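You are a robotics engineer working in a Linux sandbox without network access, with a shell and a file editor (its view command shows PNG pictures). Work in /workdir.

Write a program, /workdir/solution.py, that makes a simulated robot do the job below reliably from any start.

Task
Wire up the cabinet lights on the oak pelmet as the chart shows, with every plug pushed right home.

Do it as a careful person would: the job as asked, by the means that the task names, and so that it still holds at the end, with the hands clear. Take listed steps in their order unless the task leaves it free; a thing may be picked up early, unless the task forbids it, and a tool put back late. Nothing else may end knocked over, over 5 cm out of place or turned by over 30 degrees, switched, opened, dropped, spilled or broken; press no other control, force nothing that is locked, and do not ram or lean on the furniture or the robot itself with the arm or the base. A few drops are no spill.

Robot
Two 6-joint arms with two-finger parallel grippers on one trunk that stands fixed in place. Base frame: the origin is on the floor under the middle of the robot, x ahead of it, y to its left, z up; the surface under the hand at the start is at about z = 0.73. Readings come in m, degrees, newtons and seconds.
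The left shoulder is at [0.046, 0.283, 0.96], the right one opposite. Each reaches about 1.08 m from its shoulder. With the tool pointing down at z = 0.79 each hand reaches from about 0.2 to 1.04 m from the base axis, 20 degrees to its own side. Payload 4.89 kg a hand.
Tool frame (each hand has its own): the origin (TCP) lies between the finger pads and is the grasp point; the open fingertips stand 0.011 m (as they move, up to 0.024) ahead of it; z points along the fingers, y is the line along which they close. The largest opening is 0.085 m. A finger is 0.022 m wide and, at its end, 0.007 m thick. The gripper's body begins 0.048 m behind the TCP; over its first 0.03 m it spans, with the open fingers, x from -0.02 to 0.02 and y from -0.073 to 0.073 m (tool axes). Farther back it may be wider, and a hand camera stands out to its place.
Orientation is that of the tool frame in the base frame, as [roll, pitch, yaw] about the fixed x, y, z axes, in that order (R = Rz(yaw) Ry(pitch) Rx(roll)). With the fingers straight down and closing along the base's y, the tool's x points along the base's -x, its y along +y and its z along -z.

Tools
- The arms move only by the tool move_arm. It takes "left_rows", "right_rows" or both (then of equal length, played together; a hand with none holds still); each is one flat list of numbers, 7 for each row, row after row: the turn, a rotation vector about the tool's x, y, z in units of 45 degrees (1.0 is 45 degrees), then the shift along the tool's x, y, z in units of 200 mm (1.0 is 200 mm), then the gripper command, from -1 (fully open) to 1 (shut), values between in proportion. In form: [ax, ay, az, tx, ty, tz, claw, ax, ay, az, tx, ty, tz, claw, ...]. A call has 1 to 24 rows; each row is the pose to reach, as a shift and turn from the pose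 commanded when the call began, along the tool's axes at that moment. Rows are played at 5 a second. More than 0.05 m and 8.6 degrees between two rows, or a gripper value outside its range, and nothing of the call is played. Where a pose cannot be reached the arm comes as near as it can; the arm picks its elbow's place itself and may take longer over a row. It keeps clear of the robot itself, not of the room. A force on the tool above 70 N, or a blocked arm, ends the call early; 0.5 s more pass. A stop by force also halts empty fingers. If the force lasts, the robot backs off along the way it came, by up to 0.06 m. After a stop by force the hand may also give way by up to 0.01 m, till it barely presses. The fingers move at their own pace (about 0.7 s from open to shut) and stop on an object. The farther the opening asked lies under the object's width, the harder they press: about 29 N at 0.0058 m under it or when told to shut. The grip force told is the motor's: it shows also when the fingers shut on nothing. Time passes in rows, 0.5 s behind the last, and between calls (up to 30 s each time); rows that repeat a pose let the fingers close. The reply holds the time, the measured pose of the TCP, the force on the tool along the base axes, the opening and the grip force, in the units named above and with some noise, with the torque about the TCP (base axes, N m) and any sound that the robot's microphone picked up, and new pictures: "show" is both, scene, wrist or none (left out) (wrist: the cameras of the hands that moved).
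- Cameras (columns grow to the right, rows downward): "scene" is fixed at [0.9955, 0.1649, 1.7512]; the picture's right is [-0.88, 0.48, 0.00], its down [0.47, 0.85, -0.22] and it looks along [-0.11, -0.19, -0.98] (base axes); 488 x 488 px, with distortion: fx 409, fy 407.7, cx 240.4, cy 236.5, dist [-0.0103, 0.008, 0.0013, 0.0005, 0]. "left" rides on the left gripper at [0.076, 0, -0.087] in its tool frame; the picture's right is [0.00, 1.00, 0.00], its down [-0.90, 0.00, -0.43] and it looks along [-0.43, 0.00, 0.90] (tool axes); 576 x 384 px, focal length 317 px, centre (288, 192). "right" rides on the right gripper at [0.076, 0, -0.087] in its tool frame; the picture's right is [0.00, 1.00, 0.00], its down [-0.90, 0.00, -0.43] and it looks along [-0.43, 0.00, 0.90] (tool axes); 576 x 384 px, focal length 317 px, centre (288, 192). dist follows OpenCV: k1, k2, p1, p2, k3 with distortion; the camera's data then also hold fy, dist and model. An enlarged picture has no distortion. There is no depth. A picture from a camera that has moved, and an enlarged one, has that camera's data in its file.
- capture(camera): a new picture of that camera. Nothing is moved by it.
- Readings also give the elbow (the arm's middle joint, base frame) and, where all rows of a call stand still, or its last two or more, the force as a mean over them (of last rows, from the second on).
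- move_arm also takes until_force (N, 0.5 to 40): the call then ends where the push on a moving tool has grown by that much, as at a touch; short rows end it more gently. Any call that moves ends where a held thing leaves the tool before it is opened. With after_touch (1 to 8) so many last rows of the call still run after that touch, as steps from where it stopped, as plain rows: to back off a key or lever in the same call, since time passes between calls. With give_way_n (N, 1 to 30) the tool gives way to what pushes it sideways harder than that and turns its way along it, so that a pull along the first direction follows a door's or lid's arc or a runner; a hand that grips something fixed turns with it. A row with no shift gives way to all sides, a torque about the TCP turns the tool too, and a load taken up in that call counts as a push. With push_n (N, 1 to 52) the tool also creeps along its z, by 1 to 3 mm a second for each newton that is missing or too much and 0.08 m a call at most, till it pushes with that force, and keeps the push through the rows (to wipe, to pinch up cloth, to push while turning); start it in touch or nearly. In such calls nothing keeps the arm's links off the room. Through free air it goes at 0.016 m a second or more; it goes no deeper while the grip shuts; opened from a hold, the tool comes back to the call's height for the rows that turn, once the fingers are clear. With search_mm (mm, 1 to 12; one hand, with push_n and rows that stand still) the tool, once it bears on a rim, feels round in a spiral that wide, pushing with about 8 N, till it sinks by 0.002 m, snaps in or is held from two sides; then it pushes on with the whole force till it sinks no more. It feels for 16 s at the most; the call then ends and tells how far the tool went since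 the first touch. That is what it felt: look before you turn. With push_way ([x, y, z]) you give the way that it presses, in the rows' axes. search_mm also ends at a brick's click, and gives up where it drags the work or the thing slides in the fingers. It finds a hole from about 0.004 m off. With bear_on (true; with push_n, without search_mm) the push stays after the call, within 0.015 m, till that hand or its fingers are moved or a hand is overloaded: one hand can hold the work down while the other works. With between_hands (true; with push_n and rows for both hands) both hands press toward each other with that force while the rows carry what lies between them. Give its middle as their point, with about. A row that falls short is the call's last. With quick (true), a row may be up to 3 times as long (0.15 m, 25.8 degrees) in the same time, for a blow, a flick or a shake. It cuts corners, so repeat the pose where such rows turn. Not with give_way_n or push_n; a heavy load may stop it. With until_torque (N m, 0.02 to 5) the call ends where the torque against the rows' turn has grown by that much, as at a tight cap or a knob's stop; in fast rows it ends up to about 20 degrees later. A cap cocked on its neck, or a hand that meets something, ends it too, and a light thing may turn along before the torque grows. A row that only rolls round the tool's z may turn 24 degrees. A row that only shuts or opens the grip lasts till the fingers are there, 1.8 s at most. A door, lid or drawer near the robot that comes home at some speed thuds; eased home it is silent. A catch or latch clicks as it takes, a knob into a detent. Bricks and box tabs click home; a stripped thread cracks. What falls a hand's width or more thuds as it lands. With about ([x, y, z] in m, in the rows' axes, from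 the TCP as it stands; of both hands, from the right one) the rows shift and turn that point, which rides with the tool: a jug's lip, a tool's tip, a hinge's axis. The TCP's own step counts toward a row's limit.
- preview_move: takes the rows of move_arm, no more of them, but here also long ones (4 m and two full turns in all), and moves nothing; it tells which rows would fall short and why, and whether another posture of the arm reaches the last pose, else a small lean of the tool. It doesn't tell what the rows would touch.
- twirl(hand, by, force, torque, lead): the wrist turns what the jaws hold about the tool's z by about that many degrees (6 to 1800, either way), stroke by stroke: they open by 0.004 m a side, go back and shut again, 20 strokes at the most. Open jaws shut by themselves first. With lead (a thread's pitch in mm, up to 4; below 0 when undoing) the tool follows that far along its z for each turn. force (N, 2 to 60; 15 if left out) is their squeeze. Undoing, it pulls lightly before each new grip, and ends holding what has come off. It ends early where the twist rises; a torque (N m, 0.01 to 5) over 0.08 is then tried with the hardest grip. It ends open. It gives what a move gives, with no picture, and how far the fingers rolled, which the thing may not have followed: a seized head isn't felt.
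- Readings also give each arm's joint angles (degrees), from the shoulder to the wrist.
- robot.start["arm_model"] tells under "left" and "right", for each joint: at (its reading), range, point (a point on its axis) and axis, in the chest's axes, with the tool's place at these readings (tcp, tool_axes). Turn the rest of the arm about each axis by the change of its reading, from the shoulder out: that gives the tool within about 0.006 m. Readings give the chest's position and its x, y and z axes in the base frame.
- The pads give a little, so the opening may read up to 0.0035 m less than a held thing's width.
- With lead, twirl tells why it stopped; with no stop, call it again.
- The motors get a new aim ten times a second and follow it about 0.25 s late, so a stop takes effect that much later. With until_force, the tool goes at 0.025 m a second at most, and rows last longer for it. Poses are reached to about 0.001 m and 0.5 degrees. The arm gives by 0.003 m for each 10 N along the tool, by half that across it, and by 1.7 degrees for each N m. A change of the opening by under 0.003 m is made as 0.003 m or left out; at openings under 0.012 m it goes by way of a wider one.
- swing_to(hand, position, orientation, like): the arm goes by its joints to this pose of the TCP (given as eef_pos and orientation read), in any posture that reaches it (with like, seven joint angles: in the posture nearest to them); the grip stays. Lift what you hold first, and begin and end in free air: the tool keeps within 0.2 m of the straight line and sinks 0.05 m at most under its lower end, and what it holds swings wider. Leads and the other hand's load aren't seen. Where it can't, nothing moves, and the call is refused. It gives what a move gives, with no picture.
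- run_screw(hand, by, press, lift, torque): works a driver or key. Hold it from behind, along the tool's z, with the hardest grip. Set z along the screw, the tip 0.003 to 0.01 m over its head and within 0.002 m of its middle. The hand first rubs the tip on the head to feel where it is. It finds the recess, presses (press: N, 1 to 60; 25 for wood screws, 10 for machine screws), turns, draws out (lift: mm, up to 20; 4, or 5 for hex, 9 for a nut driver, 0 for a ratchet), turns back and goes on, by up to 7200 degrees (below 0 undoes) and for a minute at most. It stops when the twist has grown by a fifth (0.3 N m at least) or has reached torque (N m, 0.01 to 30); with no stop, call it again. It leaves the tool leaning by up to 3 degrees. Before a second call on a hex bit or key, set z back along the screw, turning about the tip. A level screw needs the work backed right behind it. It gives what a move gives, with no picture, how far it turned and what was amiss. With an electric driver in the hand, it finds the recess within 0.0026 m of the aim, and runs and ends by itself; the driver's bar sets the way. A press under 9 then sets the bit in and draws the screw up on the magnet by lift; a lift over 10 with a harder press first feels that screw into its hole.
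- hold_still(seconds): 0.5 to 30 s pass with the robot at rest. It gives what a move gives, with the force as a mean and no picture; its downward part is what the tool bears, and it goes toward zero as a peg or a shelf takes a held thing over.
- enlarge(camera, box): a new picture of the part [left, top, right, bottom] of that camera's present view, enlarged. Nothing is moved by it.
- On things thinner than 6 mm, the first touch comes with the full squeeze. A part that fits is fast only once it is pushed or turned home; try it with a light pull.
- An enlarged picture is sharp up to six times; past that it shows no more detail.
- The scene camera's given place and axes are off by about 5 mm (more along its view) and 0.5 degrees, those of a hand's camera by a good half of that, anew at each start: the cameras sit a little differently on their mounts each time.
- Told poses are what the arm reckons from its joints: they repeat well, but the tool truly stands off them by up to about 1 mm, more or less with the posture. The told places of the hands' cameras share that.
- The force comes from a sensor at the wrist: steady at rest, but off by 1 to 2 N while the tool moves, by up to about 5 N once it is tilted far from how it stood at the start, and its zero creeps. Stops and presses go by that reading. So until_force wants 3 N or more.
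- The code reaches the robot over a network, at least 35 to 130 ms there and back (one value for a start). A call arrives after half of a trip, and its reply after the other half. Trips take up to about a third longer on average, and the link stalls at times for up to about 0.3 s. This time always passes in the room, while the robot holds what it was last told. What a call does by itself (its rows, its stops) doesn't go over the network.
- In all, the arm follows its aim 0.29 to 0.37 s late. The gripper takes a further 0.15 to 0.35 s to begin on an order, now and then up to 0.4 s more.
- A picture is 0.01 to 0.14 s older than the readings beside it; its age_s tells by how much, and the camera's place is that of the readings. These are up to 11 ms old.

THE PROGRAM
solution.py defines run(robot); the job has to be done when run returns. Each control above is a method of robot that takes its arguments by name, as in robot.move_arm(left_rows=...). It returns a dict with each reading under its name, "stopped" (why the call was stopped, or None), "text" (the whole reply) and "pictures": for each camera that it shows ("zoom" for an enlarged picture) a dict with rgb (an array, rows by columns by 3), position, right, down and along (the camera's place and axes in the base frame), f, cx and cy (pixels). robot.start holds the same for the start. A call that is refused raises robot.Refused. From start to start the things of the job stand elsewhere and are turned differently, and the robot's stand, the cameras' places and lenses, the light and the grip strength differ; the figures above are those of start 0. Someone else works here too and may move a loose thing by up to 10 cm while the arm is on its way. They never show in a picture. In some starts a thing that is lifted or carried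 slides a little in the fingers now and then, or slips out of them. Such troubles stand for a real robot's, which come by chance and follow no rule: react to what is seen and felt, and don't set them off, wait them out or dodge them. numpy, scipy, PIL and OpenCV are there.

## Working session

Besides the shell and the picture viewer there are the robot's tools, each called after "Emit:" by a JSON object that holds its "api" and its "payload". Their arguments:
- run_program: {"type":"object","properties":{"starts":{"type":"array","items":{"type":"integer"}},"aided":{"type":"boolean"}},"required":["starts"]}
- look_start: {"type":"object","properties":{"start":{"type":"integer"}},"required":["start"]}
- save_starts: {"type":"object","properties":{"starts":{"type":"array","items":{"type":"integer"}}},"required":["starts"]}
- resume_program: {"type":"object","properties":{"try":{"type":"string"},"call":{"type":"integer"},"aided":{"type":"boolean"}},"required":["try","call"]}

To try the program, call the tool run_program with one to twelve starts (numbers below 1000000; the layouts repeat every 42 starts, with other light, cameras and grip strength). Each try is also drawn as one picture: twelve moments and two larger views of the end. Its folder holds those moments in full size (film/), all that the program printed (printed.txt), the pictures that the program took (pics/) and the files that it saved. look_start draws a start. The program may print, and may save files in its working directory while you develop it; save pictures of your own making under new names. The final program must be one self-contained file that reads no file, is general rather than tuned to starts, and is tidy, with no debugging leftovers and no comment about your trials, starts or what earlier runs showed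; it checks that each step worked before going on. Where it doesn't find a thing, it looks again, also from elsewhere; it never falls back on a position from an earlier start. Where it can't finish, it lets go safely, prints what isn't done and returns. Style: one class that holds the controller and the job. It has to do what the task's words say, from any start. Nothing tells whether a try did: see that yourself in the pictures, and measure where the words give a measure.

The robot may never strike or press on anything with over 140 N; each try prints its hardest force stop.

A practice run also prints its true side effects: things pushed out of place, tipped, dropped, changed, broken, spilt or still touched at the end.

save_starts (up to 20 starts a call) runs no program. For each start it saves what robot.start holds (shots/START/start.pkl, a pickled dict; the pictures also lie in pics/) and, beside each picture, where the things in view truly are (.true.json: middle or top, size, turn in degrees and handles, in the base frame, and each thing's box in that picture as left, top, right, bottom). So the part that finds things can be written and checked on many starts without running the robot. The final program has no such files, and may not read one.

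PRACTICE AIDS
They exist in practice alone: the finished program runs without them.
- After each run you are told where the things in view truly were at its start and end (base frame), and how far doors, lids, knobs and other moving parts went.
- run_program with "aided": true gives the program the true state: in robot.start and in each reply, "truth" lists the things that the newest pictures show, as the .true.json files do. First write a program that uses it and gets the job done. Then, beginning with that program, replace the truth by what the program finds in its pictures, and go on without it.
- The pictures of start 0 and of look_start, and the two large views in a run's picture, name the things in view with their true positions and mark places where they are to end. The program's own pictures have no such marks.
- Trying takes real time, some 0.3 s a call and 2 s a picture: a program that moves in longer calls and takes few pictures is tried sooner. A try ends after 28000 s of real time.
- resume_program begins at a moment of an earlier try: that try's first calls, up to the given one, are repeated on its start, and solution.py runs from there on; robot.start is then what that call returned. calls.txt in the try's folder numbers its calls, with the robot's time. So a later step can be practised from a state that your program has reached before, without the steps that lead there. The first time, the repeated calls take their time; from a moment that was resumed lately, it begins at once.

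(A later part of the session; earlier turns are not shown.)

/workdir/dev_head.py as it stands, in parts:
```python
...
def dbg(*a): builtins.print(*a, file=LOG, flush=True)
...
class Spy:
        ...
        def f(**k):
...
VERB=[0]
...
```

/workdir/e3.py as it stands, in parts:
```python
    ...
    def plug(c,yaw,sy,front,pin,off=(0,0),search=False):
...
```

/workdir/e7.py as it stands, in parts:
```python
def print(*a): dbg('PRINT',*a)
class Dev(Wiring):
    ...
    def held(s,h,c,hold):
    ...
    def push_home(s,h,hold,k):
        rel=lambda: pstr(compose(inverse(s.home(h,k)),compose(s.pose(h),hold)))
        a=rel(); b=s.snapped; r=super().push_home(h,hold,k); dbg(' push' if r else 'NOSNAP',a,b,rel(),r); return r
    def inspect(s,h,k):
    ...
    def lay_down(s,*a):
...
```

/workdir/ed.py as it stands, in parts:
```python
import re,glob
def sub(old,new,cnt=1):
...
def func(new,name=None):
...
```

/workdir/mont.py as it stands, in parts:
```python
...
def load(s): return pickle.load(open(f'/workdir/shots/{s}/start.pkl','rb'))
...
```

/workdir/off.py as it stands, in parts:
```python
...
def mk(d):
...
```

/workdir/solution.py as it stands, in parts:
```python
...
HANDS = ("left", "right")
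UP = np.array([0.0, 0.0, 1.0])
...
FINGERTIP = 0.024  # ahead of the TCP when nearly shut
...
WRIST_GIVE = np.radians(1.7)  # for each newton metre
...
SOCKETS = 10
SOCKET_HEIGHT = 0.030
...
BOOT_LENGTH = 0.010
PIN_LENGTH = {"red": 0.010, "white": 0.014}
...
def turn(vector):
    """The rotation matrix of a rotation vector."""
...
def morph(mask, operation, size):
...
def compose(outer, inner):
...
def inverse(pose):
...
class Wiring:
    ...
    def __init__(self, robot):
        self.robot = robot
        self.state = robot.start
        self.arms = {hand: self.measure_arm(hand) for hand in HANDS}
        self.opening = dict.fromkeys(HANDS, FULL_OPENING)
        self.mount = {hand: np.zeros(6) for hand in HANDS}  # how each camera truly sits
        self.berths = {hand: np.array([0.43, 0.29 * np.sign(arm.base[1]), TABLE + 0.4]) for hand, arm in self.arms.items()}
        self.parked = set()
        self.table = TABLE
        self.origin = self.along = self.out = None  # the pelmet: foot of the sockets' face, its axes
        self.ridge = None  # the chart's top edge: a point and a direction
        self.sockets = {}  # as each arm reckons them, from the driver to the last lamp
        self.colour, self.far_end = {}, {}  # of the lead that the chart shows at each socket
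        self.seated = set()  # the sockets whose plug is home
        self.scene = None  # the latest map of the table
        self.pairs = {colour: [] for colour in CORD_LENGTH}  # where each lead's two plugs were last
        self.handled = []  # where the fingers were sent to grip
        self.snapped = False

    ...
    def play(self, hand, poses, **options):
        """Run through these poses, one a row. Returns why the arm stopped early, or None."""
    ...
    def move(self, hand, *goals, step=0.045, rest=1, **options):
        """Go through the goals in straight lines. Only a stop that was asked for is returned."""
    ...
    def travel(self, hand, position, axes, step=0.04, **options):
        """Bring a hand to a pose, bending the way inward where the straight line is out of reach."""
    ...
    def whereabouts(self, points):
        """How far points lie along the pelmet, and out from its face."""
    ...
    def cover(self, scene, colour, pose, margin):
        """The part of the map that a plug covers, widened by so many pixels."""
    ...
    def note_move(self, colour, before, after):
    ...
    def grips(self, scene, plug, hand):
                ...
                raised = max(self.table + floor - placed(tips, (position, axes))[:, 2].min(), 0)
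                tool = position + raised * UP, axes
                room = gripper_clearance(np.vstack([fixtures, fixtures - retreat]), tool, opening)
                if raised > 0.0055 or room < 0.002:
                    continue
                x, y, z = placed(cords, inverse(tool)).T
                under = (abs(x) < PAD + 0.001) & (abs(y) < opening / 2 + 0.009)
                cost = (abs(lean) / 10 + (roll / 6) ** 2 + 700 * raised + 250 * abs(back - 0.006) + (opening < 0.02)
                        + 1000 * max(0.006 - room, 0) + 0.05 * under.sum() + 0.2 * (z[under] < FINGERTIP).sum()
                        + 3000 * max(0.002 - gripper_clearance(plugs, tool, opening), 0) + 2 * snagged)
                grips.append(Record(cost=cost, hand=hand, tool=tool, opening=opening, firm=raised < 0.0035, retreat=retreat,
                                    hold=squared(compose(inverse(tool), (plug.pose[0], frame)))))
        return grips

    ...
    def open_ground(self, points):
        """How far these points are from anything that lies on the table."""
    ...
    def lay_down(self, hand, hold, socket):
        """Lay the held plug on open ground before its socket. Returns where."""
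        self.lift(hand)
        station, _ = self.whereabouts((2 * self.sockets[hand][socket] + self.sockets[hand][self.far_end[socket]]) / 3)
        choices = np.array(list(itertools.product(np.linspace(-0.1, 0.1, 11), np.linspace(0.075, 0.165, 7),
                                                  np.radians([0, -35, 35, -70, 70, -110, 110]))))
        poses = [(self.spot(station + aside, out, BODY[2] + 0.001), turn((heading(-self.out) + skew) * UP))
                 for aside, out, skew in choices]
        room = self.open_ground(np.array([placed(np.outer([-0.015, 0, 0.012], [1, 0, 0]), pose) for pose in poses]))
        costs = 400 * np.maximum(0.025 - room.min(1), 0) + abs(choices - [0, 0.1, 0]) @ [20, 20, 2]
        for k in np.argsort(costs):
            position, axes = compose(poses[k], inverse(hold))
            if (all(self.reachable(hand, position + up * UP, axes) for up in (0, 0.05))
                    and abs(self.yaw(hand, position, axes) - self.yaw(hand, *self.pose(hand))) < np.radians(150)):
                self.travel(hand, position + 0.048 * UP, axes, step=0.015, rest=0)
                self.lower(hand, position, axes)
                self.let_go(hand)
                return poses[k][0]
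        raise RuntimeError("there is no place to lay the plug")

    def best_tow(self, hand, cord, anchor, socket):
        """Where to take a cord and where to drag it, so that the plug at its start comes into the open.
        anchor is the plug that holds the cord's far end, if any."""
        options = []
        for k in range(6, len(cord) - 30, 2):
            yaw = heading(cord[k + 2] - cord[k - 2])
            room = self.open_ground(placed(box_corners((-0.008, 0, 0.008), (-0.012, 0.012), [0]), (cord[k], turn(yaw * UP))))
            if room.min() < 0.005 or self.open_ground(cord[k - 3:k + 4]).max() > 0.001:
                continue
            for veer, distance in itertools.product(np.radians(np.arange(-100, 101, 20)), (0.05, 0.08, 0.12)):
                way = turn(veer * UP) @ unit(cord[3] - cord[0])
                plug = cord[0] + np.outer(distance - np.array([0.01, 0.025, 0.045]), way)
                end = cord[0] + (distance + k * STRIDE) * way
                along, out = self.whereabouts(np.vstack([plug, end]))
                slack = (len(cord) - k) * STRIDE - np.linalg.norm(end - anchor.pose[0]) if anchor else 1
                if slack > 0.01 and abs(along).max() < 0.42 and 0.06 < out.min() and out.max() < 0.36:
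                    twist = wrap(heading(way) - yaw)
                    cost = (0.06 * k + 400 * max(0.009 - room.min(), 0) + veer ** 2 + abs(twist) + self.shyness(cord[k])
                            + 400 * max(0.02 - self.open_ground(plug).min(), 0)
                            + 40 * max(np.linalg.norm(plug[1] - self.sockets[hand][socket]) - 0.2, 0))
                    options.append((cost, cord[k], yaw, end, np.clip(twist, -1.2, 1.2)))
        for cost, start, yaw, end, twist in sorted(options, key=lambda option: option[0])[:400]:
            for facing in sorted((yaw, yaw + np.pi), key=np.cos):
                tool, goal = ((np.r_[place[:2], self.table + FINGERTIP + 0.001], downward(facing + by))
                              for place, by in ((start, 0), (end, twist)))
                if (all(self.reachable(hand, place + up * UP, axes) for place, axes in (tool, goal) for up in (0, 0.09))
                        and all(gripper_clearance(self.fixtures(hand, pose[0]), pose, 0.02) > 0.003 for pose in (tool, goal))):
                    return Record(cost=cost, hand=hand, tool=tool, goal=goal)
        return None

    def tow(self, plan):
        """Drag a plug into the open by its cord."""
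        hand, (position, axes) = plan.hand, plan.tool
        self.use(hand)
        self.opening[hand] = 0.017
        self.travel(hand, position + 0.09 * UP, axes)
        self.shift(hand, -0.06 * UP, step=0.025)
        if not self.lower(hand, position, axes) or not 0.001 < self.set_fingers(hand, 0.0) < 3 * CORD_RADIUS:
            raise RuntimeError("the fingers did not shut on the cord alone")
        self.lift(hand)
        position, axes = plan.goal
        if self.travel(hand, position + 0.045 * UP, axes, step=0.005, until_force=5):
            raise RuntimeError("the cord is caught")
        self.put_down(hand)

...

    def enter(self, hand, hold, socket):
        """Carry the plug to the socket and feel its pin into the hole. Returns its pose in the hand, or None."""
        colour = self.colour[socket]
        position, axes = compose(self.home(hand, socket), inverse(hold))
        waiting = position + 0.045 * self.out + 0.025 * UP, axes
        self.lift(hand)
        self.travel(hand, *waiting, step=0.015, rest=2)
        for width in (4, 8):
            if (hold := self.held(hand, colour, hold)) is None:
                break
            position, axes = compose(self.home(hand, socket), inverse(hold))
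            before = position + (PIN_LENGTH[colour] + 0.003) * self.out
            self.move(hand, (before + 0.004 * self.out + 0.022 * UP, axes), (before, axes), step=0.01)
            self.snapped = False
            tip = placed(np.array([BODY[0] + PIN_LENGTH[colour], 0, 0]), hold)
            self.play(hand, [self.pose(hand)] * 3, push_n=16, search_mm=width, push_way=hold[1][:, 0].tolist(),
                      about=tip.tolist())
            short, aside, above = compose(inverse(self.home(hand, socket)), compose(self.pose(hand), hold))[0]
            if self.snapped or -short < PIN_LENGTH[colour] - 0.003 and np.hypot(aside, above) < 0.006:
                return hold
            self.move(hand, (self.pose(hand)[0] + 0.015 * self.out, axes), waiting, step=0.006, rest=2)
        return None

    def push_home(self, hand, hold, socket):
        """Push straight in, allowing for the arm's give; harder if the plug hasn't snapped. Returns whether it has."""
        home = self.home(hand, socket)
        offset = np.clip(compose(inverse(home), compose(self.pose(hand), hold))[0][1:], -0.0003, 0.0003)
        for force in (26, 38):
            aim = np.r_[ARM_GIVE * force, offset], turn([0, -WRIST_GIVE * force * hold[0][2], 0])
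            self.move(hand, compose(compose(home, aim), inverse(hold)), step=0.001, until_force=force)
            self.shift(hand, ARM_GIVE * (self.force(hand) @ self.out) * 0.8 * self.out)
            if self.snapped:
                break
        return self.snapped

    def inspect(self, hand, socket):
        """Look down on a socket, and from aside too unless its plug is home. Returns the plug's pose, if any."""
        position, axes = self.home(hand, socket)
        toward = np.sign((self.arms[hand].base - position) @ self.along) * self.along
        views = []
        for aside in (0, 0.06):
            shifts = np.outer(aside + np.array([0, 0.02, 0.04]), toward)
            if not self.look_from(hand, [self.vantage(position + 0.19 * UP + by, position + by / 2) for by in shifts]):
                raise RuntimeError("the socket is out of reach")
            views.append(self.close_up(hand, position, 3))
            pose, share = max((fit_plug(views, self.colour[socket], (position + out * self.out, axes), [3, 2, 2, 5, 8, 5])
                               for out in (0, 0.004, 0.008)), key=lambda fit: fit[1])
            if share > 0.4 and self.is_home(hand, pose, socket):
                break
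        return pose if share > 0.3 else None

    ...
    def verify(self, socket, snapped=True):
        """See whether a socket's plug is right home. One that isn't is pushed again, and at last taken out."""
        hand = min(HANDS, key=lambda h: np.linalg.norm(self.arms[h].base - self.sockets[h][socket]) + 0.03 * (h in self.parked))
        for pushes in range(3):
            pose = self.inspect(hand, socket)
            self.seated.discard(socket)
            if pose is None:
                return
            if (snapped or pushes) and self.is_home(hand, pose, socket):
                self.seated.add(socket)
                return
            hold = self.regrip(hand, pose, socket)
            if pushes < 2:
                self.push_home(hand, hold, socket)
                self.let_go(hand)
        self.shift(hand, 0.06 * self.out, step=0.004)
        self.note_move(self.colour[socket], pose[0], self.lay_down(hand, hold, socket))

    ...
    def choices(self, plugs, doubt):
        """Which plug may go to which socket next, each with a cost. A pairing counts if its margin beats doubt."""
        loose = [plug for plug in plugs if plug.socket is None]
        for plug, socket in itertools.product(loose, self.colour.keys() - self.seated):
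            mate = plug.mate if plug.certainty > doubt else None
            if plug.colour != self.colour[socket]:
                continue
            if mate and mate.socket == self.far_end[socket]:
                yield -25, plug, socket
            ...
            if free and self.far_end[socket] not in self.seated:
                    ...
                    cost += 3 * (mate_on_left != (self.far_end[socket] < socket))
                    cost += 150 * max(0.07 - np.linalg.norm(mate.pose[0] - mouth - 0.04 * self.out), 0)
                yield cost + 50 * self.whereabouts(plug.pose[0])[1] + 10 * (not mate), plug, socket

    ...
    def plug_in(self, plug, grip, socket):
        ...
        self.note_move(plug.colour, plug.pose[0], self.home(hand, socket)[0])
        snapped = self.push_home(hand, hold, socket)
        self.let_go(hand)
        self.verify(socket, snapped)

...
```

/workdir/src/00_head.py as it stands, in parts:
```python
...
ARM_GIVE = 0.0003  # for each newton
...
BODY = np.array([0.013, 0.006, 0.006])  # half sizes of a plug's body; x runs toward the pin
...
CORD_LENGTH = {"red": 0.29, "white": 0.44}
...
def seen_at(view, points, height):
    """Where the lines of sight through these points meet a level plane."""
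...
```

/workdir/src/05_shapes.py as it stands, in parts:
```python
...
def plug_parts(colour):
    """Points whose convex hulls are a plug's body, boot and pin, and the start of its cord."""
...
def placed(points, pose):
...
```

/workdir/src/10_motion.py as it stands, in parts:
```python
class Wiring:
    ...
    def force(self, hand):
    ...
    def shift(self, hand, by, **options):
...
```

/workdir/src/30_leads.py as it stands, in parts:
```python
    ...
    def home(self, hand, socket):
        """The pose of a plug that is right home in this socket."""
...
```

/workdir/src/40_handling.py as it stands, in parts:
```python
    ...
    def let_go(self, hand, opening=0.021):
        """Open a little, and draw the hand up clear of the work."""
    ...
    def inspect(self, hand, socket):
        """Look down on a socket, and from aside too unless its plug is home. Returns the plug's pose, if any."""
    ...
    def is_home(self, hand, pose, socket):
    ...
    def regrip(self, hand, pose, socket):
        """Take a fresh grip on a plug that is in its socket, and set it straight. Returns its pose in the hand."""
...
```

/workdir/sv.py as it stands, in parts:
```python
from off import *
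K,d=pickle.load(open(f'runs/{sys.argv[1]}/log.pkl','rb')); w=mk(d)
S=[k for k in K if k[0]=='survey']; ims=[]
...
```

```bash
cd /workdir && tail -3 runs/014_start131/calls.txt; grep -n "inspect" runs/014_start131/out.txt | head -3; grep "survey" runs/014_start131/out.txt | head -5; ls *.py; cat > x1.py <<'E'
class Dev2(Dev): pass
def run(robot):
    w=Dev2.__new__(Dev2); w.__dict__.update(pickle.loads(STATE)); w.robot=Spy(robot); w.state=robot.start
    w.parked=set(); w.seated=set(SEATED); VERB[0]=0
    try:
      for k in SEATED[1:3]:
        hand='left' if k>4 else 'right'
        for F in (4,7,10,13,17,22,28,35):
            pose=w.inspect(hand,k)
            dbg('truth',[(t['name'],t.get('middle') or t) for t in w.robot.capture(camera=hand).get('truth',[]) if 'plug' in str(t)][:3])
            if pose is None or not w.is_home(hand,pose,k): break
            hold=w.regrip(hand,pose,k)
            VERB[0]=1; dbg('PULL',F)
            w.shift(hand,ARM_GIVE*F*w.out,step=.001,rest=3)
            w.shift(hand,-ARM_GIVE*max(-w.force(hand)@w.out,0)*w.out*.9,step=.001,rest=3)
            VERB[0]=0
            w.let_go(hand)
    except Exception: dbg('CRASH',traceback.format_exc())
E
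```

```text
387 576.3 s move_arm
388 576.3 s enlarge
389 579.2 s move_arm
19: inspect 7 [-0.7 -0.2  0.1] [ 0.3 -1.3  0.1] 9
37: inspect 6 [-0.8 -0.4  0. ] [-0.3 -3.4  0.2] 19
55: inspect 3 [-0.4 -0.4 -0.2] [-0.5 -0.2  0.1] 29
survey 0 left call 105 t 84.7 []
survey 1 left call 131 t 130.4 [7]
survey 2 left call 158 t 183.3 [6, 7]
survey 3 left call 184 t 226.4 [3, 6, 7]
survey 4 left call 212 t 273.5 [2, 3, 6, 7]
a1.py
a10.py
a11.py
a12.py
a2.py
a3.py
a4.py
a5.py
a6.py
a7.py
a8.py
a9.py
base.py
dev_head.py
e1.py
e2.py
e3.py
e4.py
e5.py
e6.py
e7.py
ed.py
fv.py
kin.py
mont.py
off.py
rs.py
solution.py
sv.py
t.py
t1.py
t2.py
vis.py
```

```bash
cd /workdir && cat > mkres.py <<'E'
import pickle,sys
from off import *
K,d=pickle.load(open(f'runs/{sys.argv[1]}/log.pkl','rb'))
print('STATE=',repr(pickle.dumps(d))); print('SEATED=',sys.argv[2])
E
(cat src/*.py dev_head.py e7.py; python3 mkres.py 014_start131 '[2,3,6,7]'; cat x1.py) > solution.py; sed -i "s/dbg('truth',.*/dbg('truth',[t for t in w.robot.capture(camera=hand).get('truth',[]) if 'plug' in str(t)][:2])/" solution.py; python3 -c "import solution"
```

```text
(no output)
```

Emit:
{"api": "resume_program", "payload": {"try": "014_start131", "call": 212, "aided": true}}

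```text
start 131: the program ran to its end; ended at 520 s after 144 calls; force stops 0; side effects: none; picture: runs/015_start131/film.png
truly, at the start (base frame, m): red supply lead middle [0.783, -0.156, 0.733]; red supply plug middle [0.831, -0.074, 0.736], turned 80.0 degrees; red supply plug middle [0.791, -0.061, 0.736], turned 60.0 degrees; red supply lead middle [0.605, -0.165, 0.733]; red supply plug middle [0.645, -0.079, 0.736], turned 86.0 degrees; red supply plug middle [0.604, -0.07, 0.736], turned 65.0 degrees; white lamp lead middle [0.707, -0.059, 0.732]; white lamp plug middle [0.798, 0.041, 0.736], turned 66.0 degrees; white lamp plug middle [0.762, 0.064, 0.736], turned 56.0 degrees; white lamp lead middle [0.719, 0.341, 0.732]; white lamp plug middle [0.807, 0.239, 0.736], turned 128.0 degrees; white lamp plug middle [0.771, 0.217, 0.736], turned 123.0 degrees; white lamp lead middle [0.669, 0.202, 0.732]; white lamp plug middle [0.677, 0.068, 0.736], turned 91.0 degrees; white lamp plug middle [0.635, 0.072, 0.736], turned 86.0 degrees; oak oil bottle middle [0.737, -0.473, 0.783], turned 90.0 degrees
truly, at the end (base frame, m): red supply lead middle [0.783, -0.156, 0.733]; red supply plug middle [0.831, -0.074, 0.736], turned 80.0 degrees; red supply plug middle [0.791, -0.061, 0.736], turned 60.0 degrees; red supply lead middle [0.671, -0.027, 0.746]; red supply plug middle [0.581, 0.002, 0.76], turned -83.0 degrees; red supply plug middle [0.578, -0.052, 0.76], turned 177.0 degrees; white lamp lead middle [0.706, -0.058, 0.732]; white lamp plug middle [0.798, 0.041, 0.736], turned 64.0 degrees; white lamp plug middle [0.762, 0.063, 0.736], turned 57.0 degrees; white lamp lead middle [0.73, 0.344, 0.732]; white lamp plug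 middle [0.807, 0.239, 0.736], turned 128.0 degrees; white lamp plug middle [0.775, 0.219, 0.736], turned 168.0 degrees; white lamp lead middle [0.688, 0.216, 0.742]; white lamp plug middle [0.58, 0.134, 0.76], turned -70.0 degrees; white lamp plug middle [0.576, 0.203, 0.76], turned -154.0 degrees; wiring chart middle [0.322, 0.167, 0.863], turned 90.0 degrees
```

```bash
cd /workdir && grep -vE "^  fit" runs/015_start131/out.txt | cut -c1-170 | grep -v ^truth; grep ^truth runs/015_start131/out.txt | head -2 | cut -c1-400
```

```text
 inspect 3 [-0.5 -0.3  0.3] [-0.3 -1.6  0.1] 2
PULL 4
   # 9 291.9 right {}  [0.5874, 0.002, 0.7764] [179.8, -0.1, -179.8] [-4.1, -0.6, 3.2] 0.0124 {}
   # 10 293.5 right {}  [0.5873, 0.002, 0.7765] [179.8, 0.1, -179.8] [0.1, -0.9, 2.9] 0.0124 {}
 inspect 3 [-0.6 -0.5  0.3] [-3.2  3.9 -0.2] 5
PULL 7
   # 20 310.7 right {}  [0.587, 0.0021, 0.7745] [-179.9, 0.1, -179.9] [-5.5, -2.5, 0.3] 0.0124 {}
   # 21 313.2 right {}  [0.5869, 0.002, 0.7747] [-180.0, 0.5, -179.9] [0.1, -0.4, 0.5] 0.0124 {}
 inspect 3 [-0.6 -0.4  0.1] [-1.9 -0.4  0.3] 8
PULL 10
   # 31 330.5 right {}  [0.5871, 0.0024, 0.776] [-179.8, -0.3, -179.9] [-7.6, 0.1, 1.4] 0.0124 {}
   # 32 332.3 right {}  [0.587, 0.0024, 0.7761] [-179.8, -0.1, -179.9] [-3.9, 0.0, 1.2] 0.0124 {}
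 inspect 3 [-0.7 -0.7  0. ] [-2.1 -1.6  0. ] 11
PULL 13
   # 42 349.9 right {}  [0.5872, 0.0026, 0.7757] [180.0, -1.1, -179.8] [-10.8, 0.1, 4.6] 0.0124 {}
   # 43 351.8 right {}  [0.5871, 0.0025, 0.7759] [180.0, -0.6, -179.9] [-3.9, -0.6, 3.7] 0.0124 {}
 inspect 3 [-0.6 -0.6  0.2] [-0.6 -3.5  0.4] 14
PULL 17
   # 53 369.7 right {}  [0.5885, 0.0026, 0.7766] [-179.8, -0.8, -179.8] [-12.2, -3.3, 5.0] 0.0124 {}
   # 54 371.7 right {}  [0.5883, 0.0025, 0.7769] [-179.9, -0.3, -179.9] [-4.4, -2.0, 2.8] 0.0124 {}
 inspect 3 [-1.5 -0.5  1.2] [-2.3  2.1 -0.2] 17
PULL 22
   # 64 389.7 right {}  [0.59, 0.0023, 0.7758] [179.8, -0.9, 179.9] [-12.2, -1.1, 3.3] 0.0124 {}
   # 65 391.7 right {}  [0.5899, 0.0022, 0.7761] [179.8, -0.3, 179.9] [-3.9, -1.0, 1.5] 0.0124 {}
NOTHOME 3 [-3.3 -0.5 -0.5] [-1.9  0.6  0.1] 23
 inspect 6 [-0.7 -0.5 -0.2] [-0.4 -2.8  0.2] 26
PULL 4
   # 81 416.6 left {}  [0.5876, 0.1341, 0.7767] [179.9, -0.2, 179.8] [0.2, 0.0, 2.8] 0.0124 {}
   # 82 418.1 left {}  [0.5876, 0.1341, 0.7767] [179.9, -0.2, 179.8] [0.2, 0.2, 2.6] 0.0124 {}
 inspect 6 [-0.9 -0.4  0.5] [-1.1  0.7 -0.2] 29
PULL 7
   # 92 433.7 left {}  [0.5878, 0.134, 0.7764] [179.9, -0.5, 180.0] [-2.4, 0.8, 0.8] 0.0124 {}
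   # 93 435.1 left {}  [0.5878, 0.1341, 0.7764] [179.9, -0.5, 180.0] [-2.4, 0.7, 1.0] 0.0124 {}
 inspect 6 [-0.7 -0.1 -0. ] [ 0.4 -2.7 -0.1] 32
PULL 10
   # 103 451.9 left {}  [0.5876, 0.134, 0.7764] [-179.6, -0.6, -179.9] [-4.2, -1.5, 0.3] 0.0124 {}
   # 104 453.6 left {}  [0.5876, 0.134, 0.7764] [-179.6, -0.6, -179.9] [-4.4, -1.2, 0.6] 0.0124 {}
 inspect 6 [-0.8  0.   1.5] [ 1.1 -4.4 -0.4] 35
PULL 13
   # 114 471.1 left {}  [0.5878, 0.1339, 0.7764] [-179.9, -0.8, 179.6] [-8.8, 1.3, 4.4] 0.0124 {}
   # 115 472.9 left {}  [0.5877, 0.1339, 0.7766] [-179.9, -0.5, 179.6] [-3.2, 2.0, 4.1] 0.0124 {}
 inspect 6 [-0.8  0.1  1.2] [ 0.8 -0.6 -0.6] 38
PULL 17
   # 125 491.1 left {}  [0.5881, 0.1338, 0.7765] [179.6, -1.2, 179.7] [-11.0, 2.7, 4.8] 0.0124 {}
   # 126 492.9 left {}  [0.588, 0.1339, 0.7768] [179.7, -0.7, 179.8] [-3.9, 1.7, 3.8] 0.0124 {}
 inspect 6 [-0.5 -0.3  1. ] [ 0.1 -5.2 -0.2] 41
PULL 22
   # 136 510.8 left {}  [0.5902, 0.134, 0.7766] [179.5, -0.9, -179.9] [-10.7, 0.7, 5.3] 0.0124 {}
   # 137 512.6 left {}  [0.5901, 0.1341, 0.7768] [179.5, -0.5, -179.9] [-3.1, 0.0, 3.7] 0.0124 {}
NOTHOME 6 [-3.8 -0.1  1. ] [ 3.8  1.8 -0.4] 47
truth [{'name': 'red supply plug', 'centre': [0.831, -0.074, 0.736], 'size': [0.012, 0.012, 0.046], 'yaw': 80.0, 'tilt': 90, 'foot_top_z': [0.73, 0.742]}, {'name': 'red supply plug', 'centre': [0.791, -0.061, 0.736], 'size': [0.012, 0.012, 0.046], 'yaw': 60.0, 'tilt': 90, 'foot_top_z': [0.73, 0.742]}]
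truth [{'name': 'red supply plug', 'centre': [0.831, -0.074, 0.736], 'size': [0.012, 0.012, 0.046], 'yaw': 80.0, 'tilt': 90, 'foot_top_z': [0.73, 0.742]}, {'name': 'red supply plug', 'centre': [0.791, -0.061, 0.736], 'size': [0.012, 0.012, 0.046], 'yaw': 60.0, 'tilt': 90, 'foot_top_z': [0.73, 0.742]}]
```

```bash
cd /workdir && cat > t.py <<'E'
from off import *
A=[]
for d in sorted(glob.glob('runs/01[345]_*')):
    try: K,s=pickle.load(open(d+'/log.pkl','rb'))
    except: continue
    w=mk(s); T=open(d+'/out.txt').read().split('\n')
    for i,l in enumerate(T):
        if l.startswith((' inspect','NOTHOME')):
            k=int(l.split()[-1]); so=int(l.split()[1])
            best=max(K[k-2:k+1],key=lambda f:f[-1][1]); v=best[1][0]; c=best[2]; home=K[k-2][3]; pose,sh=best[-1]
            rear=lambda p:(seen_at(v,placed(plug_parts(c)['body'],p),home[0][2]+BODY[2])@w.out).max()
            g=(pose[0]-home[0])@w.out*1e3; g2=(rear(pose)-rear(home))*1e3
            A.append((c,l[0]==' ',g,g2))
            if g2>1.1 or g2<-.1 or g<-.5: print(d[5:],k,so,c,l[:8],round(g,1),round(g2,1),round(sh,2))
for c in CORD_LENGTH:
    for j in(2,3): print(c,np.percentile([a[j] for a in A if a[0]==c and a[1]],[0,2,10,50,90,98,100]).round(2))
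E
python3 t.py
```

```text
013_start1 49 9 white  inspect 0.9 1.5 0.9
013_start1 69 6 white  inspect 0.7 1.1 0.95
013_start1 82 7 white NOTHOME  4.3 4.2 0.94
013_start1 109 8 white NOTHOME  4.8 4.6 0.93
013_start1 115 0 red  inspect -0.1 -0.1 0.94
013_start1 133 6 white  inspect 1.2 1.2 0.95
013_start1 139 8 white  inspect 1.2 1.3 0.86
013_start1 142 9 white  inspect 0.7 1.3 0.84
013_start2 11 2 red NOTHOME  2.8 2.7 0.98
013_start2 34 0 red  inspect 1.3 1.4 0.95
013_start2 44 1 red  inspect 0.9 1.2 0.94
013_start2 98 5 white NOTHOME  3.6 3.6 0.98
013_start2 114 0 red  inspect 0.8 1.2 0.95
013_start2 138 8 white  inspect 1.2 1.3 0.95
013_start36 84 7 white  inspect -0.3 -0.2 0.82
013_start36 143 9 white  inspect -0.3 -0.3 0.85
013_start4 39 5 white  inspect 1.3 1.7 0.65
013_start4 70 8 white  inspect -0.2 -0.2 0.79
014_start131 58 8 white  inspect -1.4 -0.9 0.7
014_start134 49 4 white  inspect -0.8 -0.7 0.73
014_start134 114 4 white  inspect -0.7 -0.6 0.71
014_start135 99 6 white  inspect 1.3 1.2 0.73
014_start135 123 7 white  inspect -0.6 -0.2 0.9
014_start137 51 5 white  inspect -1.0 -0.6 0.75
014_start137 113 0 red  inspect 1.1 1.2 0.94
014_start138 87 5 white NOTHOME  9.4 9.4 0.98
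014_start138 116 8 white  inspect 0.9 1.2 0.95
014_start138 134 5 white  inspect -0.6 -0.3 0.85
014_start138 140 7 white  inspect 1.0 1.3 0.95
014_start138 143 8 white  inspect 1.1 1.4 0.95
014_start139 73 5 white NOTHOME  9.1 9.5 0.94
014_start139 76 5 white  inspect -1.2 -0.8 0.79
014_start139 109 7 white NOTHOME  4.6 4.5 0.92
014_start139 127 4 white  inspect -0.9 -0.3 0.9
014_start139 136 6 white  inspect -0.9 -0.4 0.85
014_start139 139 7 white  inspect -1.0 -0.5 0.8
014_start140 79 8 white  inspect -0.8 -0.4 0.85
014_start140 99 5 white  inspect -0.7 -0.3 0.8
014_start140 117 5 white  inspect -0.7 -0.4 0.7
014_start140 123 7 white  inspect 1.0 1.2 0.95
014_start142 18 6 white  inspect 0.9 1.1 0.85
014_start142 82 9 white  inspect -0.7 -0.7 0.75
014_start142 119 5 white  inspect 1.1 1.2 0.76
014_start142 122 6 white  inspect 1.1 1.3 0.91
014_start143 79 8 white  inspect -0.3 -0.3 0.86
014_start143 120 4 white  inspect -0.7 -0.4 0.85
014_start143 132 8 white  inspect -0.2 -0.1 0.95
014_start146 20 7 white  inspect -0.8 -0.5 0.81
014_start146 50 3 red NOTHOME  3.0 3.0 0.78
014_start146 56 3 red NOTHOME  3.3 3.2 0.66
014_start146 59 3 red  inspect -0.8 -0.5 0.71
014_start146 69 0 red  inspect 1.4 1.5 0.94
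014_start146 79 1 red  inspect 1.1 1.3 0.94
014_start146 99 8 white  inspect -0.5 -0.5 0.68
014_start146 109 9 white  inspect 0.6 1.1 0.85
014_start146 123 0 red  inspect 1.3 1.4 0.94
014_start146 126 1 red  inspect 1.1 1.2 0.94
014_start146 129 2 red  inspect 1.1 1.4 0.94
014_start146 135 3 red NOTHOME  3.2 3.1 0.77
014_start146 141 3 red NOTHOME  3.1 3.1 0.74
014_start146 144 3 red  inspect -0.9 -0.6 0.69
014_start146 147 4 white  inspect -0.5 -0.1 0.8
red [-0.85 -0.07  0.2   0.5   0.84  1.21  1.41]
red [-0.59 -0.06  0.3   0.62  1.    1.36  1.47]
white [-1.35 -0.96 -0.35  0.44  0.91  1.19  1.29]
white [-0.87 -0.64 -0.24  0.62  1.08  1.3   1.67]
```

```bash
cd /workdir && cat > t.py <<'E'
from off import *
for d in sorted(glob.glob('runs/01[34]_*')):
    K,s=pickle.load(open(d+'/log.pkl','rb'))
    w=mk(s); i=0
    while i<len(K):
        if K[i][0]=='fit' and list(K[i][4][0])==[3,2,2,5,8,5]:
            home=K[i][3]; F=[(round((f[-1][0][0]-home[0])@w.out*1e3,1),round(f[-1][1],2)) for f in K[i:i+3]]
            g=[f[0] for f in F]
            if min(g)<1.7<max(g) and max(s for a,s in F if a>1.7)>.6*max(s for a,s in F): print(d[5:],i,len(K[i][1]),F)
            i+=3
        else: i+=1
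E
python3 t.py; grep -E "^  fit (5[4-9]|14[2-4]) " runs/014_start146/out.txt | cut -c1-80
```

```text
013_start1 77 1 [(0.2, 0.69), (4.1, 0.95), (4.1, 0.95)]
013_start1 80 2 [(0.0, 0.6), (4.3, 0.94), (4.3, 0.94)]
013_start1 104 1 [(-0.8, 0.62), (4.8, 0.91), (4.5, 0.89)]
013_start1 107 2 [(-0.9, 0.6), (4.8, 0.93), (4.8, 0.93)]
013_start1 110 1 [(-1.1, 0.71), (0.6, 0.89), (2.2, 0.57)]
013_start2 93 1 [(-0.2, 0.65), (3.6, 0.95), (3.6, 0.95)]
013_start2 96 2 [(0.1, 0.36), (3.6, 0.98), (3.6, 0.98)]
014_start131 111 1 [(-1.0, 0.71), (0.5, 0.84), (1.8, 0.6)]
014_start134 47 1 [(-0.8, 0.73), (0.4, 0.47), (1.8, 0.65)]
014_start134 57 1 [(-0.9, 0.76), (0.1, 0.85), (1.9, 0.55)]
014_start134 118 1 [(-1.0, 0.73), (0.2, 0.74), (1.8, 0.6)]
014_start134 127 1 [(-1.4, 0.71), (-0.1, 0.9), (1.9, 0.6)]
014_start135 121 1 [(-0.6, 0.9), (0.4, 0.82), (1.9, 0.57)]
014_start137 69 1 [(0.1, 0.86), (0.1, 0.86), (1.8, 0.65)]
014_start137 123 1 [(-1.0, 0.74), (0.4, 0.9), (2.0, 0.62)]
014_start137 126 1 [(0.8, 0.71), (0.8, 0.71), (2.3, 0.53)]
014_start137 129 1 [(-0.7, 0.72), (0.8, 0.91), (1.8, 0.57)]
014_start137 132 1 [(-0.9, 0.74), (0.2, 0.83), (1.8, 0.65)]
014_start138 36 1 [(-0.5, 0.84), (0.7, 0.89), (1.9, 0.62)]
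014_start138 82 1 [(-0.8, 0.44), (8.8, 0.18), (9.6, 0.95)]
014_start138 85 2 [(-1.1, 0.48), (8.8, 0.1), (9.4, 0.98)]
014_start138 129 1 [(-0.7, 0.81), (0.1, 0.95), (1.9, 0.6)]
014_start138 132 1 [(-0.6, 0.85), (0.5, 0.79), (1.9, 0.62)]
014_start138 135 1 [(-0.6, 0.71), (0.6, 0.84), (1.9, 0.65)]
014_start139 68 1 [(-1.4, 0.45), (9.2, 0.95), (9.2, 0.9)]
014_start139 71 2 [(-1.1, 0.45), (9.1, 0.94), (9.1, 0.94)]
014_start139 104 1 [(-1.2, 0.6), (4.6, 0.95), (4.3, 0.95)]
014_start139 107 2 [(-1.4, 0.6), (4.6, 0.92), (4.6, 0.92)]
014_start139 128 1 [(0.5, 0.57), (0.5, 0.52), (1.8, 0.62)]
014_start139 143 1 [(-1.1, 0.71), (0.1, 0.73), (1.8, 0.67)]
014_start140 112 1 [(-0.7, 0.74), (0.6, 0.91), (1.9, 0.55)]
014_start141 119 1 [(-0.3, 0.81), (0.8, 0.83), (2.0, 0.6)]
014_start141 122 1 [(-0.3, 0.71), (0.8, 0.91), (1.8, 0.6)]
014_start142 63 1 [(-0.6, 0.75), (0.8, 0.89), (2.0, 0.6)]
014_start142 117 1 [(-0.3, 0.71), (1.1, 0.76), (2.2, 0.62)]
014_start142 129 1 [(-1.0, 0.7), (0.6, 0.76), (2.0, 0.6)]
014_start143 57 1 [(0.6, 0.67), (0.6, 0.67), (2.1, 0.5)]
014_start143 121 1 [(0.6, 0.7), (0.6, 0.65), (2.1, 0.57)]
014_start146 48 2 [(-1.2, 0.51), (3.0, 0.74), (3.0, 0.78)]
014_start146 54 2 [(-1.0, 0.51), (3.3, 0.66), (3.3, 0.66)]
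014_start146 57 1 [(-0.8, 0.71), (3.0, 0.62), (2.8, 0.67)]
014_start146 97 1 [(-0.5, 0.68), (0.5, 0.58), (2.3, 0.57)]
014_start146 118 1 [(-0.8, 0.7), (0.5, 0.86), (1.8, 0.62)]
014_start146 133 2 [(-1.1, 0.5), (3.2, 0.76), (3.2, 0.77)]
014_start146 136 1 [(-0.7, 0.69), (2.9, 0.71), (2.8, 0.71)]
014_start146 139 2 [(-0.9, 0.48), (3.1, 0.74), (3.1, 0.74)]
014_start146 142 1 [(-0.9, 0.69), (2.7, 0.69), (2.8, 0.69)]
014_start146 157 1 [(-0.5, 0.73), (0.8, 0.84), (2.3, 0.55)]
  fit 54 2 [676.6 -97.6 760.2] [ -1.9   3.8 179.3] 0.51 | tool [ 29.3  30.  103.
  fit 55 2 [680.9 -97.7 760.5] [ -1.6   3.  178.8] 0.66 | tool [ 25.3  29.9 102.
  fit 56 2 [680.9 -97.7 760.5] [ -1.7   3.1 178.8] 0.66 | tool [ 25.3  29.9 102.
  fit 57 1 [676.8 -97.1 761.7] [ -4.8   8.3 179.9] 0.71 | tool [31.3 -0.3 96. ] 
  fit 58 1 [680.6 -97.4 760.5] [ -1.1   0.5 179.4] 0.62 | tool [27.3 -0.6 96.2] 
  fit 59 1 [680.4 -97.3 760.6] [ -1.9  -4.7 179.2] 0.67 | tool [27.5 -0.6 96.2] 
  fit 142 1 [676.8 -97.4 761.5] [ -3.4   8.8 179.4] 0.69 | tool [31.5 -0.1 95.8]
  fit 143 1 [680.3 -97.7 759.9] [ -0.3  -0.4 179. ] 0.69 | tool [27.6 -0.4 96.4]
  fit 144 1 [680.4 -97.7 759.8] [ -0.3   0.2 179. ] 0.69 | tool [27.6 -0.4 96.5]
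```

```bash
cd /workdir && cp -r src src_014 && python3 - <<'E'
from ed import *
sub('''        self.seated = set()  # the sockets whose plug is home
''','''        self.seated = set()  # the sockets whose plug is home
        self.latched = set()  # those whose plug was heard to snap in
        self.strained = set()  # those whose cord may have been pulled since
        self.tries = [0] * SOCKETS  # how often a plug was offered to each
''')
func('''
    def hanging(self, points):
        """How far a cord that droops from a seated plug may be off the table at these points."""
        tails = self.sockets["left"][sorted(self.seated)] + (2 * BODY[0] + BOOT_LENGTH) * self.out
        distance = np.linalg.norm((points[:, None] - tails)[..., :2], axis=2).min(1, initial=1.0)
        return np.interp(distance, [0.02, 0.085], [SOCKET_HEIGHT, 0])

    def clutter(self, scene, plug):
        """Points on top of the other cords, and of the other plugs, that lie round this plug."""
        mask = (scene.masks["red"] | scene.masks["white"]) & ~self.cover(scene, plug.colour, plug.pose, 3)
        stout = morph(mask, cv2.MORPH_OPEN, 19)
        near = np.linalg.norm(scene.grid[::3, ::3] - plug.pose[0], axis=2) < 0.06
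        cords, plugs = (scene.grid[::3, ::3][near & part[::3, ::3]] for part in (mask & ~stout, stout))
        cords = cords[abs((cords - plug.pose[0]) @ plug.pose[1][:, 1]) > BODY[1]]
        return cords + np.outer(self.hanging(cords), UP), seen_at(scene.view, plugs, self.table + 2 * BODY[2])
''','clutter')
sub("0.05 * under.sum() + 0.2 * (z[under] < FINGERTIP).sum()","0.1 * under.sum() + 0.2 * (z[under] < FINGERTIP).sum()")
func('''
    def carry(self, hand, position, axes, step=0.015, rest=0):
        """Bring what the hand holds to a pose, unless a cord draws tight."""
        if self.travel(hand, position, axes, step=step, rest=rest, until_force=6):
            self.strained |= self.seated
            raise RuntimeError("the lead is caught or has slipped")

    def lift(self, hand):
        """Raise a plug over the seated ones, and far enough from the face to be turned."""
        position, axes = self.pose(hand)
        position = np.r_[position[:2], self.table + SOCKET_HEIGHT + 0.045]
        self.carry(hand, position, axes)
        if (away := 0.055 - self.whereabouts(position)[1]) > 0:
            self.carry(hand, position + away * self.out, axes)
''','lift')
sub("self.travel(hand, position + 0.048 * UP, axes, step=0.015, rest=0)","self.carry(hand, position + 0.048 * UP, axes)")
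sub('''        if self.travel(hand, position + 0.045 * UP, axes, step=0.005, until_force=5):
            raise RuntimeError("the cord is caught")
''','''        self.carry(hand, position + 0.045 * UP, axes)
''')
sub('''        options = []
        for k in range(6, len(cord) - 30, 2):''','''        options, hanging = [], self.hanging(cord)
        for k in range(6, len(cord) - 30, 2):''')
sub('''                            + 400 * max(0.02 - self.open_ground(plug).min(), 0)
''','''                            + 400 * max(0.02 - self.open_ground(plug).min(), 0) + 1000 * hanging[k]
''')
func('''
    def enter(self, hand, hold, socket):
        """Carry the plug to the socket and feel its pin into the hole. Returns its pose in the hand, or None."""
        colour, home = self.colour[socket], self.home(hand, socket)
        position, axes = compose(home, inverse(hold))
        self.lift(hand)
        self.carry(hand, position + 0.045 * self.out + 0.025 * UP, axes, rest=2)
        if (hold := self.held(hand, colour, hold)) is None:
            return None
        position, axes = compose(home, inverse(hold))
        before = position + (PIN_LENGTH[colour] + 0.003) * self.out
        self.carry(hand, before + 0.004 * self.out + 0.022 * UP, axes)
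        self.carry(hand, before, axes, rest=1)
        self.snapped = False
        self.latched.discard(socket)
        self.tries[socket] += 1
        width = min(2 + 2 * self.tries[socket], 10)
        tip = placed(np.array([BODY[0] + PIN_LENGTH[colour], 0, 0]), hold)
        self.play(hand, [self.pose(hand)] * 3, push_n=16, search_mm=width, push_way=hold[1][:, 0].tolist(),
                  about=tip.tolist())
        depth, aside, above = compose(inverse(home), compose(self.pose(hand), hold))[0] + [PIN_LENGTH[colour], 0, 0]
        if self.snapped or (depth > 0.003 and np.hypot(aside, above) < 0.0006 * width):
            return hold
        self.shift(hand, 0.035 * self.out, step=0.006)
        return None
''')
func('''
    def push_home(self, hand, hold, socket):
        """Push straight in, allowing for the arm's give; harder if the plug has yet to snap."""
        home = self.home(hand, socket)
        offset = np.clip(compose(inverse(home), compose(self.pose(hand), hold))[0][1:], -0.0003, 0.0003)
        for force in (26, 38):
            aim = np.r_[ARM_GIVE * force, offset], turn([0, -WRIST_GIVE * force * hold[0][2], 0])
            self.move(hand, compose(compose(home, aim), inverse(hold)), step=0.001, until_force=force)
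            self.shift(hand, ARM_GIVE * (self.force(hand) @ self.out) * 0.8 * self.out)
            if self.snapped:
                self.latched.add(socket)
            if self.snapped or socket in self.latched & self.strained:
                break
        self.strained.discard(socket)
''')
sub("if share > 0.4 and self.is_home(hand, pose, socket):","if share > 0.78 and self.is_home(hand, pose, socket):")
sub("and from aside too unless its plug is home.","and from aside too unless its plug is clearly home.")
func('''
    def verify(self, socket):
        """See whether a socket's plug is right home. One that isn't is pushed again, and at last taken out."""
        hand = min(HANDS, key=lambda h: np.linalg.norm(self.arms[h].base - self.sockets[h][socket]) + 0.03 * (h in self.parked))
        for pushes in range(3):
            pose = self.inspect(hand, socket)
            self.seated.discard(socket)
            if pose is None:
                return
            if socket in self.latched - self.strained and self.is_home(hand, pose, socket):
                break
            if pushes < 2:
                self.push_home(hand, self.regrip(hand, pose, socket), socket)
                self.let_go(hand)
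            elif self.tries[socket] < 3:
                hold = self.regrip(hand, pose, socket)
                self.shift(hand, 0.06 * self.out, step=0.004)
                self.note_move(self.colour[socket], pose[0], self.lay_down(hand, hold, socket))
                return
        else:
            print(f"The plug in socket {socket + 1} goes no deeper, but may not be right home.")
        self.seated.add(socket)
''')
sub('''        snapped = self.push_home(hand, hold, socket)
        self.let_go(hand)
        self.verify(socket, snapped)''','''        self.push_home(hand, hold, socket)
        self.let_go(hand)
        self.verify(socket)''')
sub("cost += 150 * max(0.07","cost += 300 * max(0.07")
sub("def carry(self, hand, position, axes, step=0.015, rest=0)","def carry(self, hand, position, axes, rest=0)")
sub("step=step, rest=rest, until_force=6","step=0.015, rest=rest, until_force=6")
E
python3 - <<'E'
s=open('/workdir/e7.py').read()
s=s.replace("r=super().push_home(h,hold,k); dbg(' push' if r else 'NOSNAP',a,b,rel(),r); return r","st=k in s.strained&s.latched; super().push_home(h,hold,k); r=s.snapped; dbg('REPUSH' if st else ' push' if r else 'NOSNAP',a,b,rel(),r)")
open('/workdir/e7.py','w').write(s)
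E
cat src/*.py dev_head.py e7.py > solution.py; python3 -c "import solution"; python3 -c "print([n+168 for n in (0,3,6,7,18,19,21,22,23,24)])"
```

```text
[168, 171, 174, 175, 186, 187, 189, 190, 191, 192]
```

Emit:
{"api": "run_program", "payload": {"starts": [136,146]}}

```text
start 136: the program ran to its end; ended at 781 s after 451 calls; force stops 0; side effects: none; picture: runs/016_start136/film.png
truly, at the start (base frame, m): red supply lead middle [0.775, -0.287, 0.733]; red supply plug middle [0.747, -0.196, 0.736], turned 129.0 degrees; red supply plug middle [0.711, -0.217, 0.736], turned -60.0 degrees; red supply lead middle [0.698, -0.154, 0.733]; red supply plug middle [0.735, -0.063, 0.736], turned -132.0 degrees; red supply plug middle [0.693, -0.066, 0.736], turned 63.0 degrees; white lamp lead middle [0.836, -0.098, 0.732]; white lamp plug middle [0.782, 0.025, 0.736], turned 131.0 degrees; white lamp plug middle [0.747, 0.002, 0.736], turned 121.0 degrees; white lamp lead middle [0.672, 0.332, 0.732]; white lamp plug middle [0.693, 0.199, 0.736], turned 96.0 degrees; white lamp plug middle [0.651, 0.199, 0.736], turned 92.0 degrees; white lamp lead middle [0.636, 0.08, 0.732]; white lamp plug middle [0.645, -0.055, 0.736], turned 91.0 degrees; white lamp plug middle [0.604, -0.051, 0.736], turned 86.0 degrees; oak oil bottle middle [0.737, -0.573, 0.783], turned 90.0 degrees
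truly, at the end (base frame, m): red supply lead middle [0.67, -0.23, 0.746]; red supply plug middle [0.578, -0.198, 0.76], turned -91.0 degrees; red supply plug middle [0.578, -0.26, 0.76], turned -68.0 degrees; red supply lead middle [0.665, -0.146, 0.746]; red supply plug middle [0.578, -0.098, 0.76], turned -159.0 degrees; red supply plug middle [0.578, -0.152, 0.76], turned 7.0 degrees; white lamp lead middle [0.695, 0.063, 0.745]; white lamp plug middle [0.576, 0.182, 0.76], turned -13.0 degrees; white lamp plug middle [0.576, -0.054, 0.76], turned 9.0 degrees; white lamp lead middle [0.689, 0.131, 0.743]; white lamp plug middle [0.576, -0.01, 0.76], turned 165.0 degrees; white lamp plug middle [0.576, 0.261, 0.76], turned 132.0 degrees; white lamp lead middle [0.674, 0.11, 0.747]; white lamp plug middle [0.576, 0.034, 0.76], turned -146.0 degrees; white lamp plug middle [0.576, 0.103, 0.76], turned 80.0 degrees; wiring chart middle [0.325, 0.015, 0.863], turned 87.0 degrees

start 146: the program ran to its end; ended at 1005 s after 542 calls; force stops 0; side effects: none; picture: runs/016_start146/film.png
truly, at the start (base frame, m): red supply lead middle [0.809, -0.305, 0.733]; red supply plug middle [0.861, -0.225, 0.736], turned 77.0 degrees; red supply plug middle [0.822, -0.211, 0.736], turned 57.0 degrees; red supply lead middle [0.742, -0.177, 0.733]; red supply plug middle [0.739, -0.082, 0.736], turned 112.0 degrees; red supply plug middle [0.699, -0.092, 0.736], turned 91.0 degrees; white lamp lead middle [0.938, -0.137, 0.732]; white lamp plug middle [0.883, -0.014, 0.736], turned 132.0 degrees; white lamp plug middle [0.848, -0.037, 0.736], turned 122.0 degrees; white lamp lead middle [0.942, 0.274, 0.732]; white lamp plug middle [0.933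, 0.14, 0.736], turned 83.0 degrees; white lamp plug middle [0.892, 0.15, 0.736], turned 78.0 degrees; white lamp lead middle [0.708, 0.116, 0.732]; white lamp plug middle [0.743, -0.014, 0.736], turned 102.0 degrees; white lamp plug middle [0.701, -0.018, 0.736], turned 98.0 degrees; wiring chart middle [0.415, -0.017, 0.863], turned 91.0 degrees
truly, at the end (base frame, m): red supply lead middle [0.77, -0.232, 0.746]; red supply plug middle [0.678, -0.198, 0.76], turned 96.0 degrees; red supply plug middle [0.678, -0.26, 0.76], turned -175.0 degrees; red supply lead middle [0.692, -0.116, 0.755]; red supply plug middle [0.678, -0.152, 0.76], turned 56.0 degrees; red supply plug middle [0.679, -0.098, 0.761], turned 89.0 degrees; white lamp lead middle [0.794, 0.063, 0.743]; white lamp plug middle [0.676, 0.182, 0.76], turned 78.0 degrees; white lamp plug middle [0.676, -0.054, 0.76], turned 68.0 degrees; white lamp lead middle [0.788, 0.126, 0.745]; white lamp plug middle [0.676, -0.01, 0.76], turned -159.0 degrees; white lamp plug middle [0.676, 0.261, 0.76], turned -144.0 degrees; white lamp lead middle [0.795, 0.095, 0.741]; white lamp plug middle [0.676, 0.103, 0.76], turned 146.0 degrees; white lamp plug middle [0.676, 0.034, 0.76], turned -112.0 degrees; wiring chart middle [0.415, -0.016, 0.863], turned 91.0 degrees
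```

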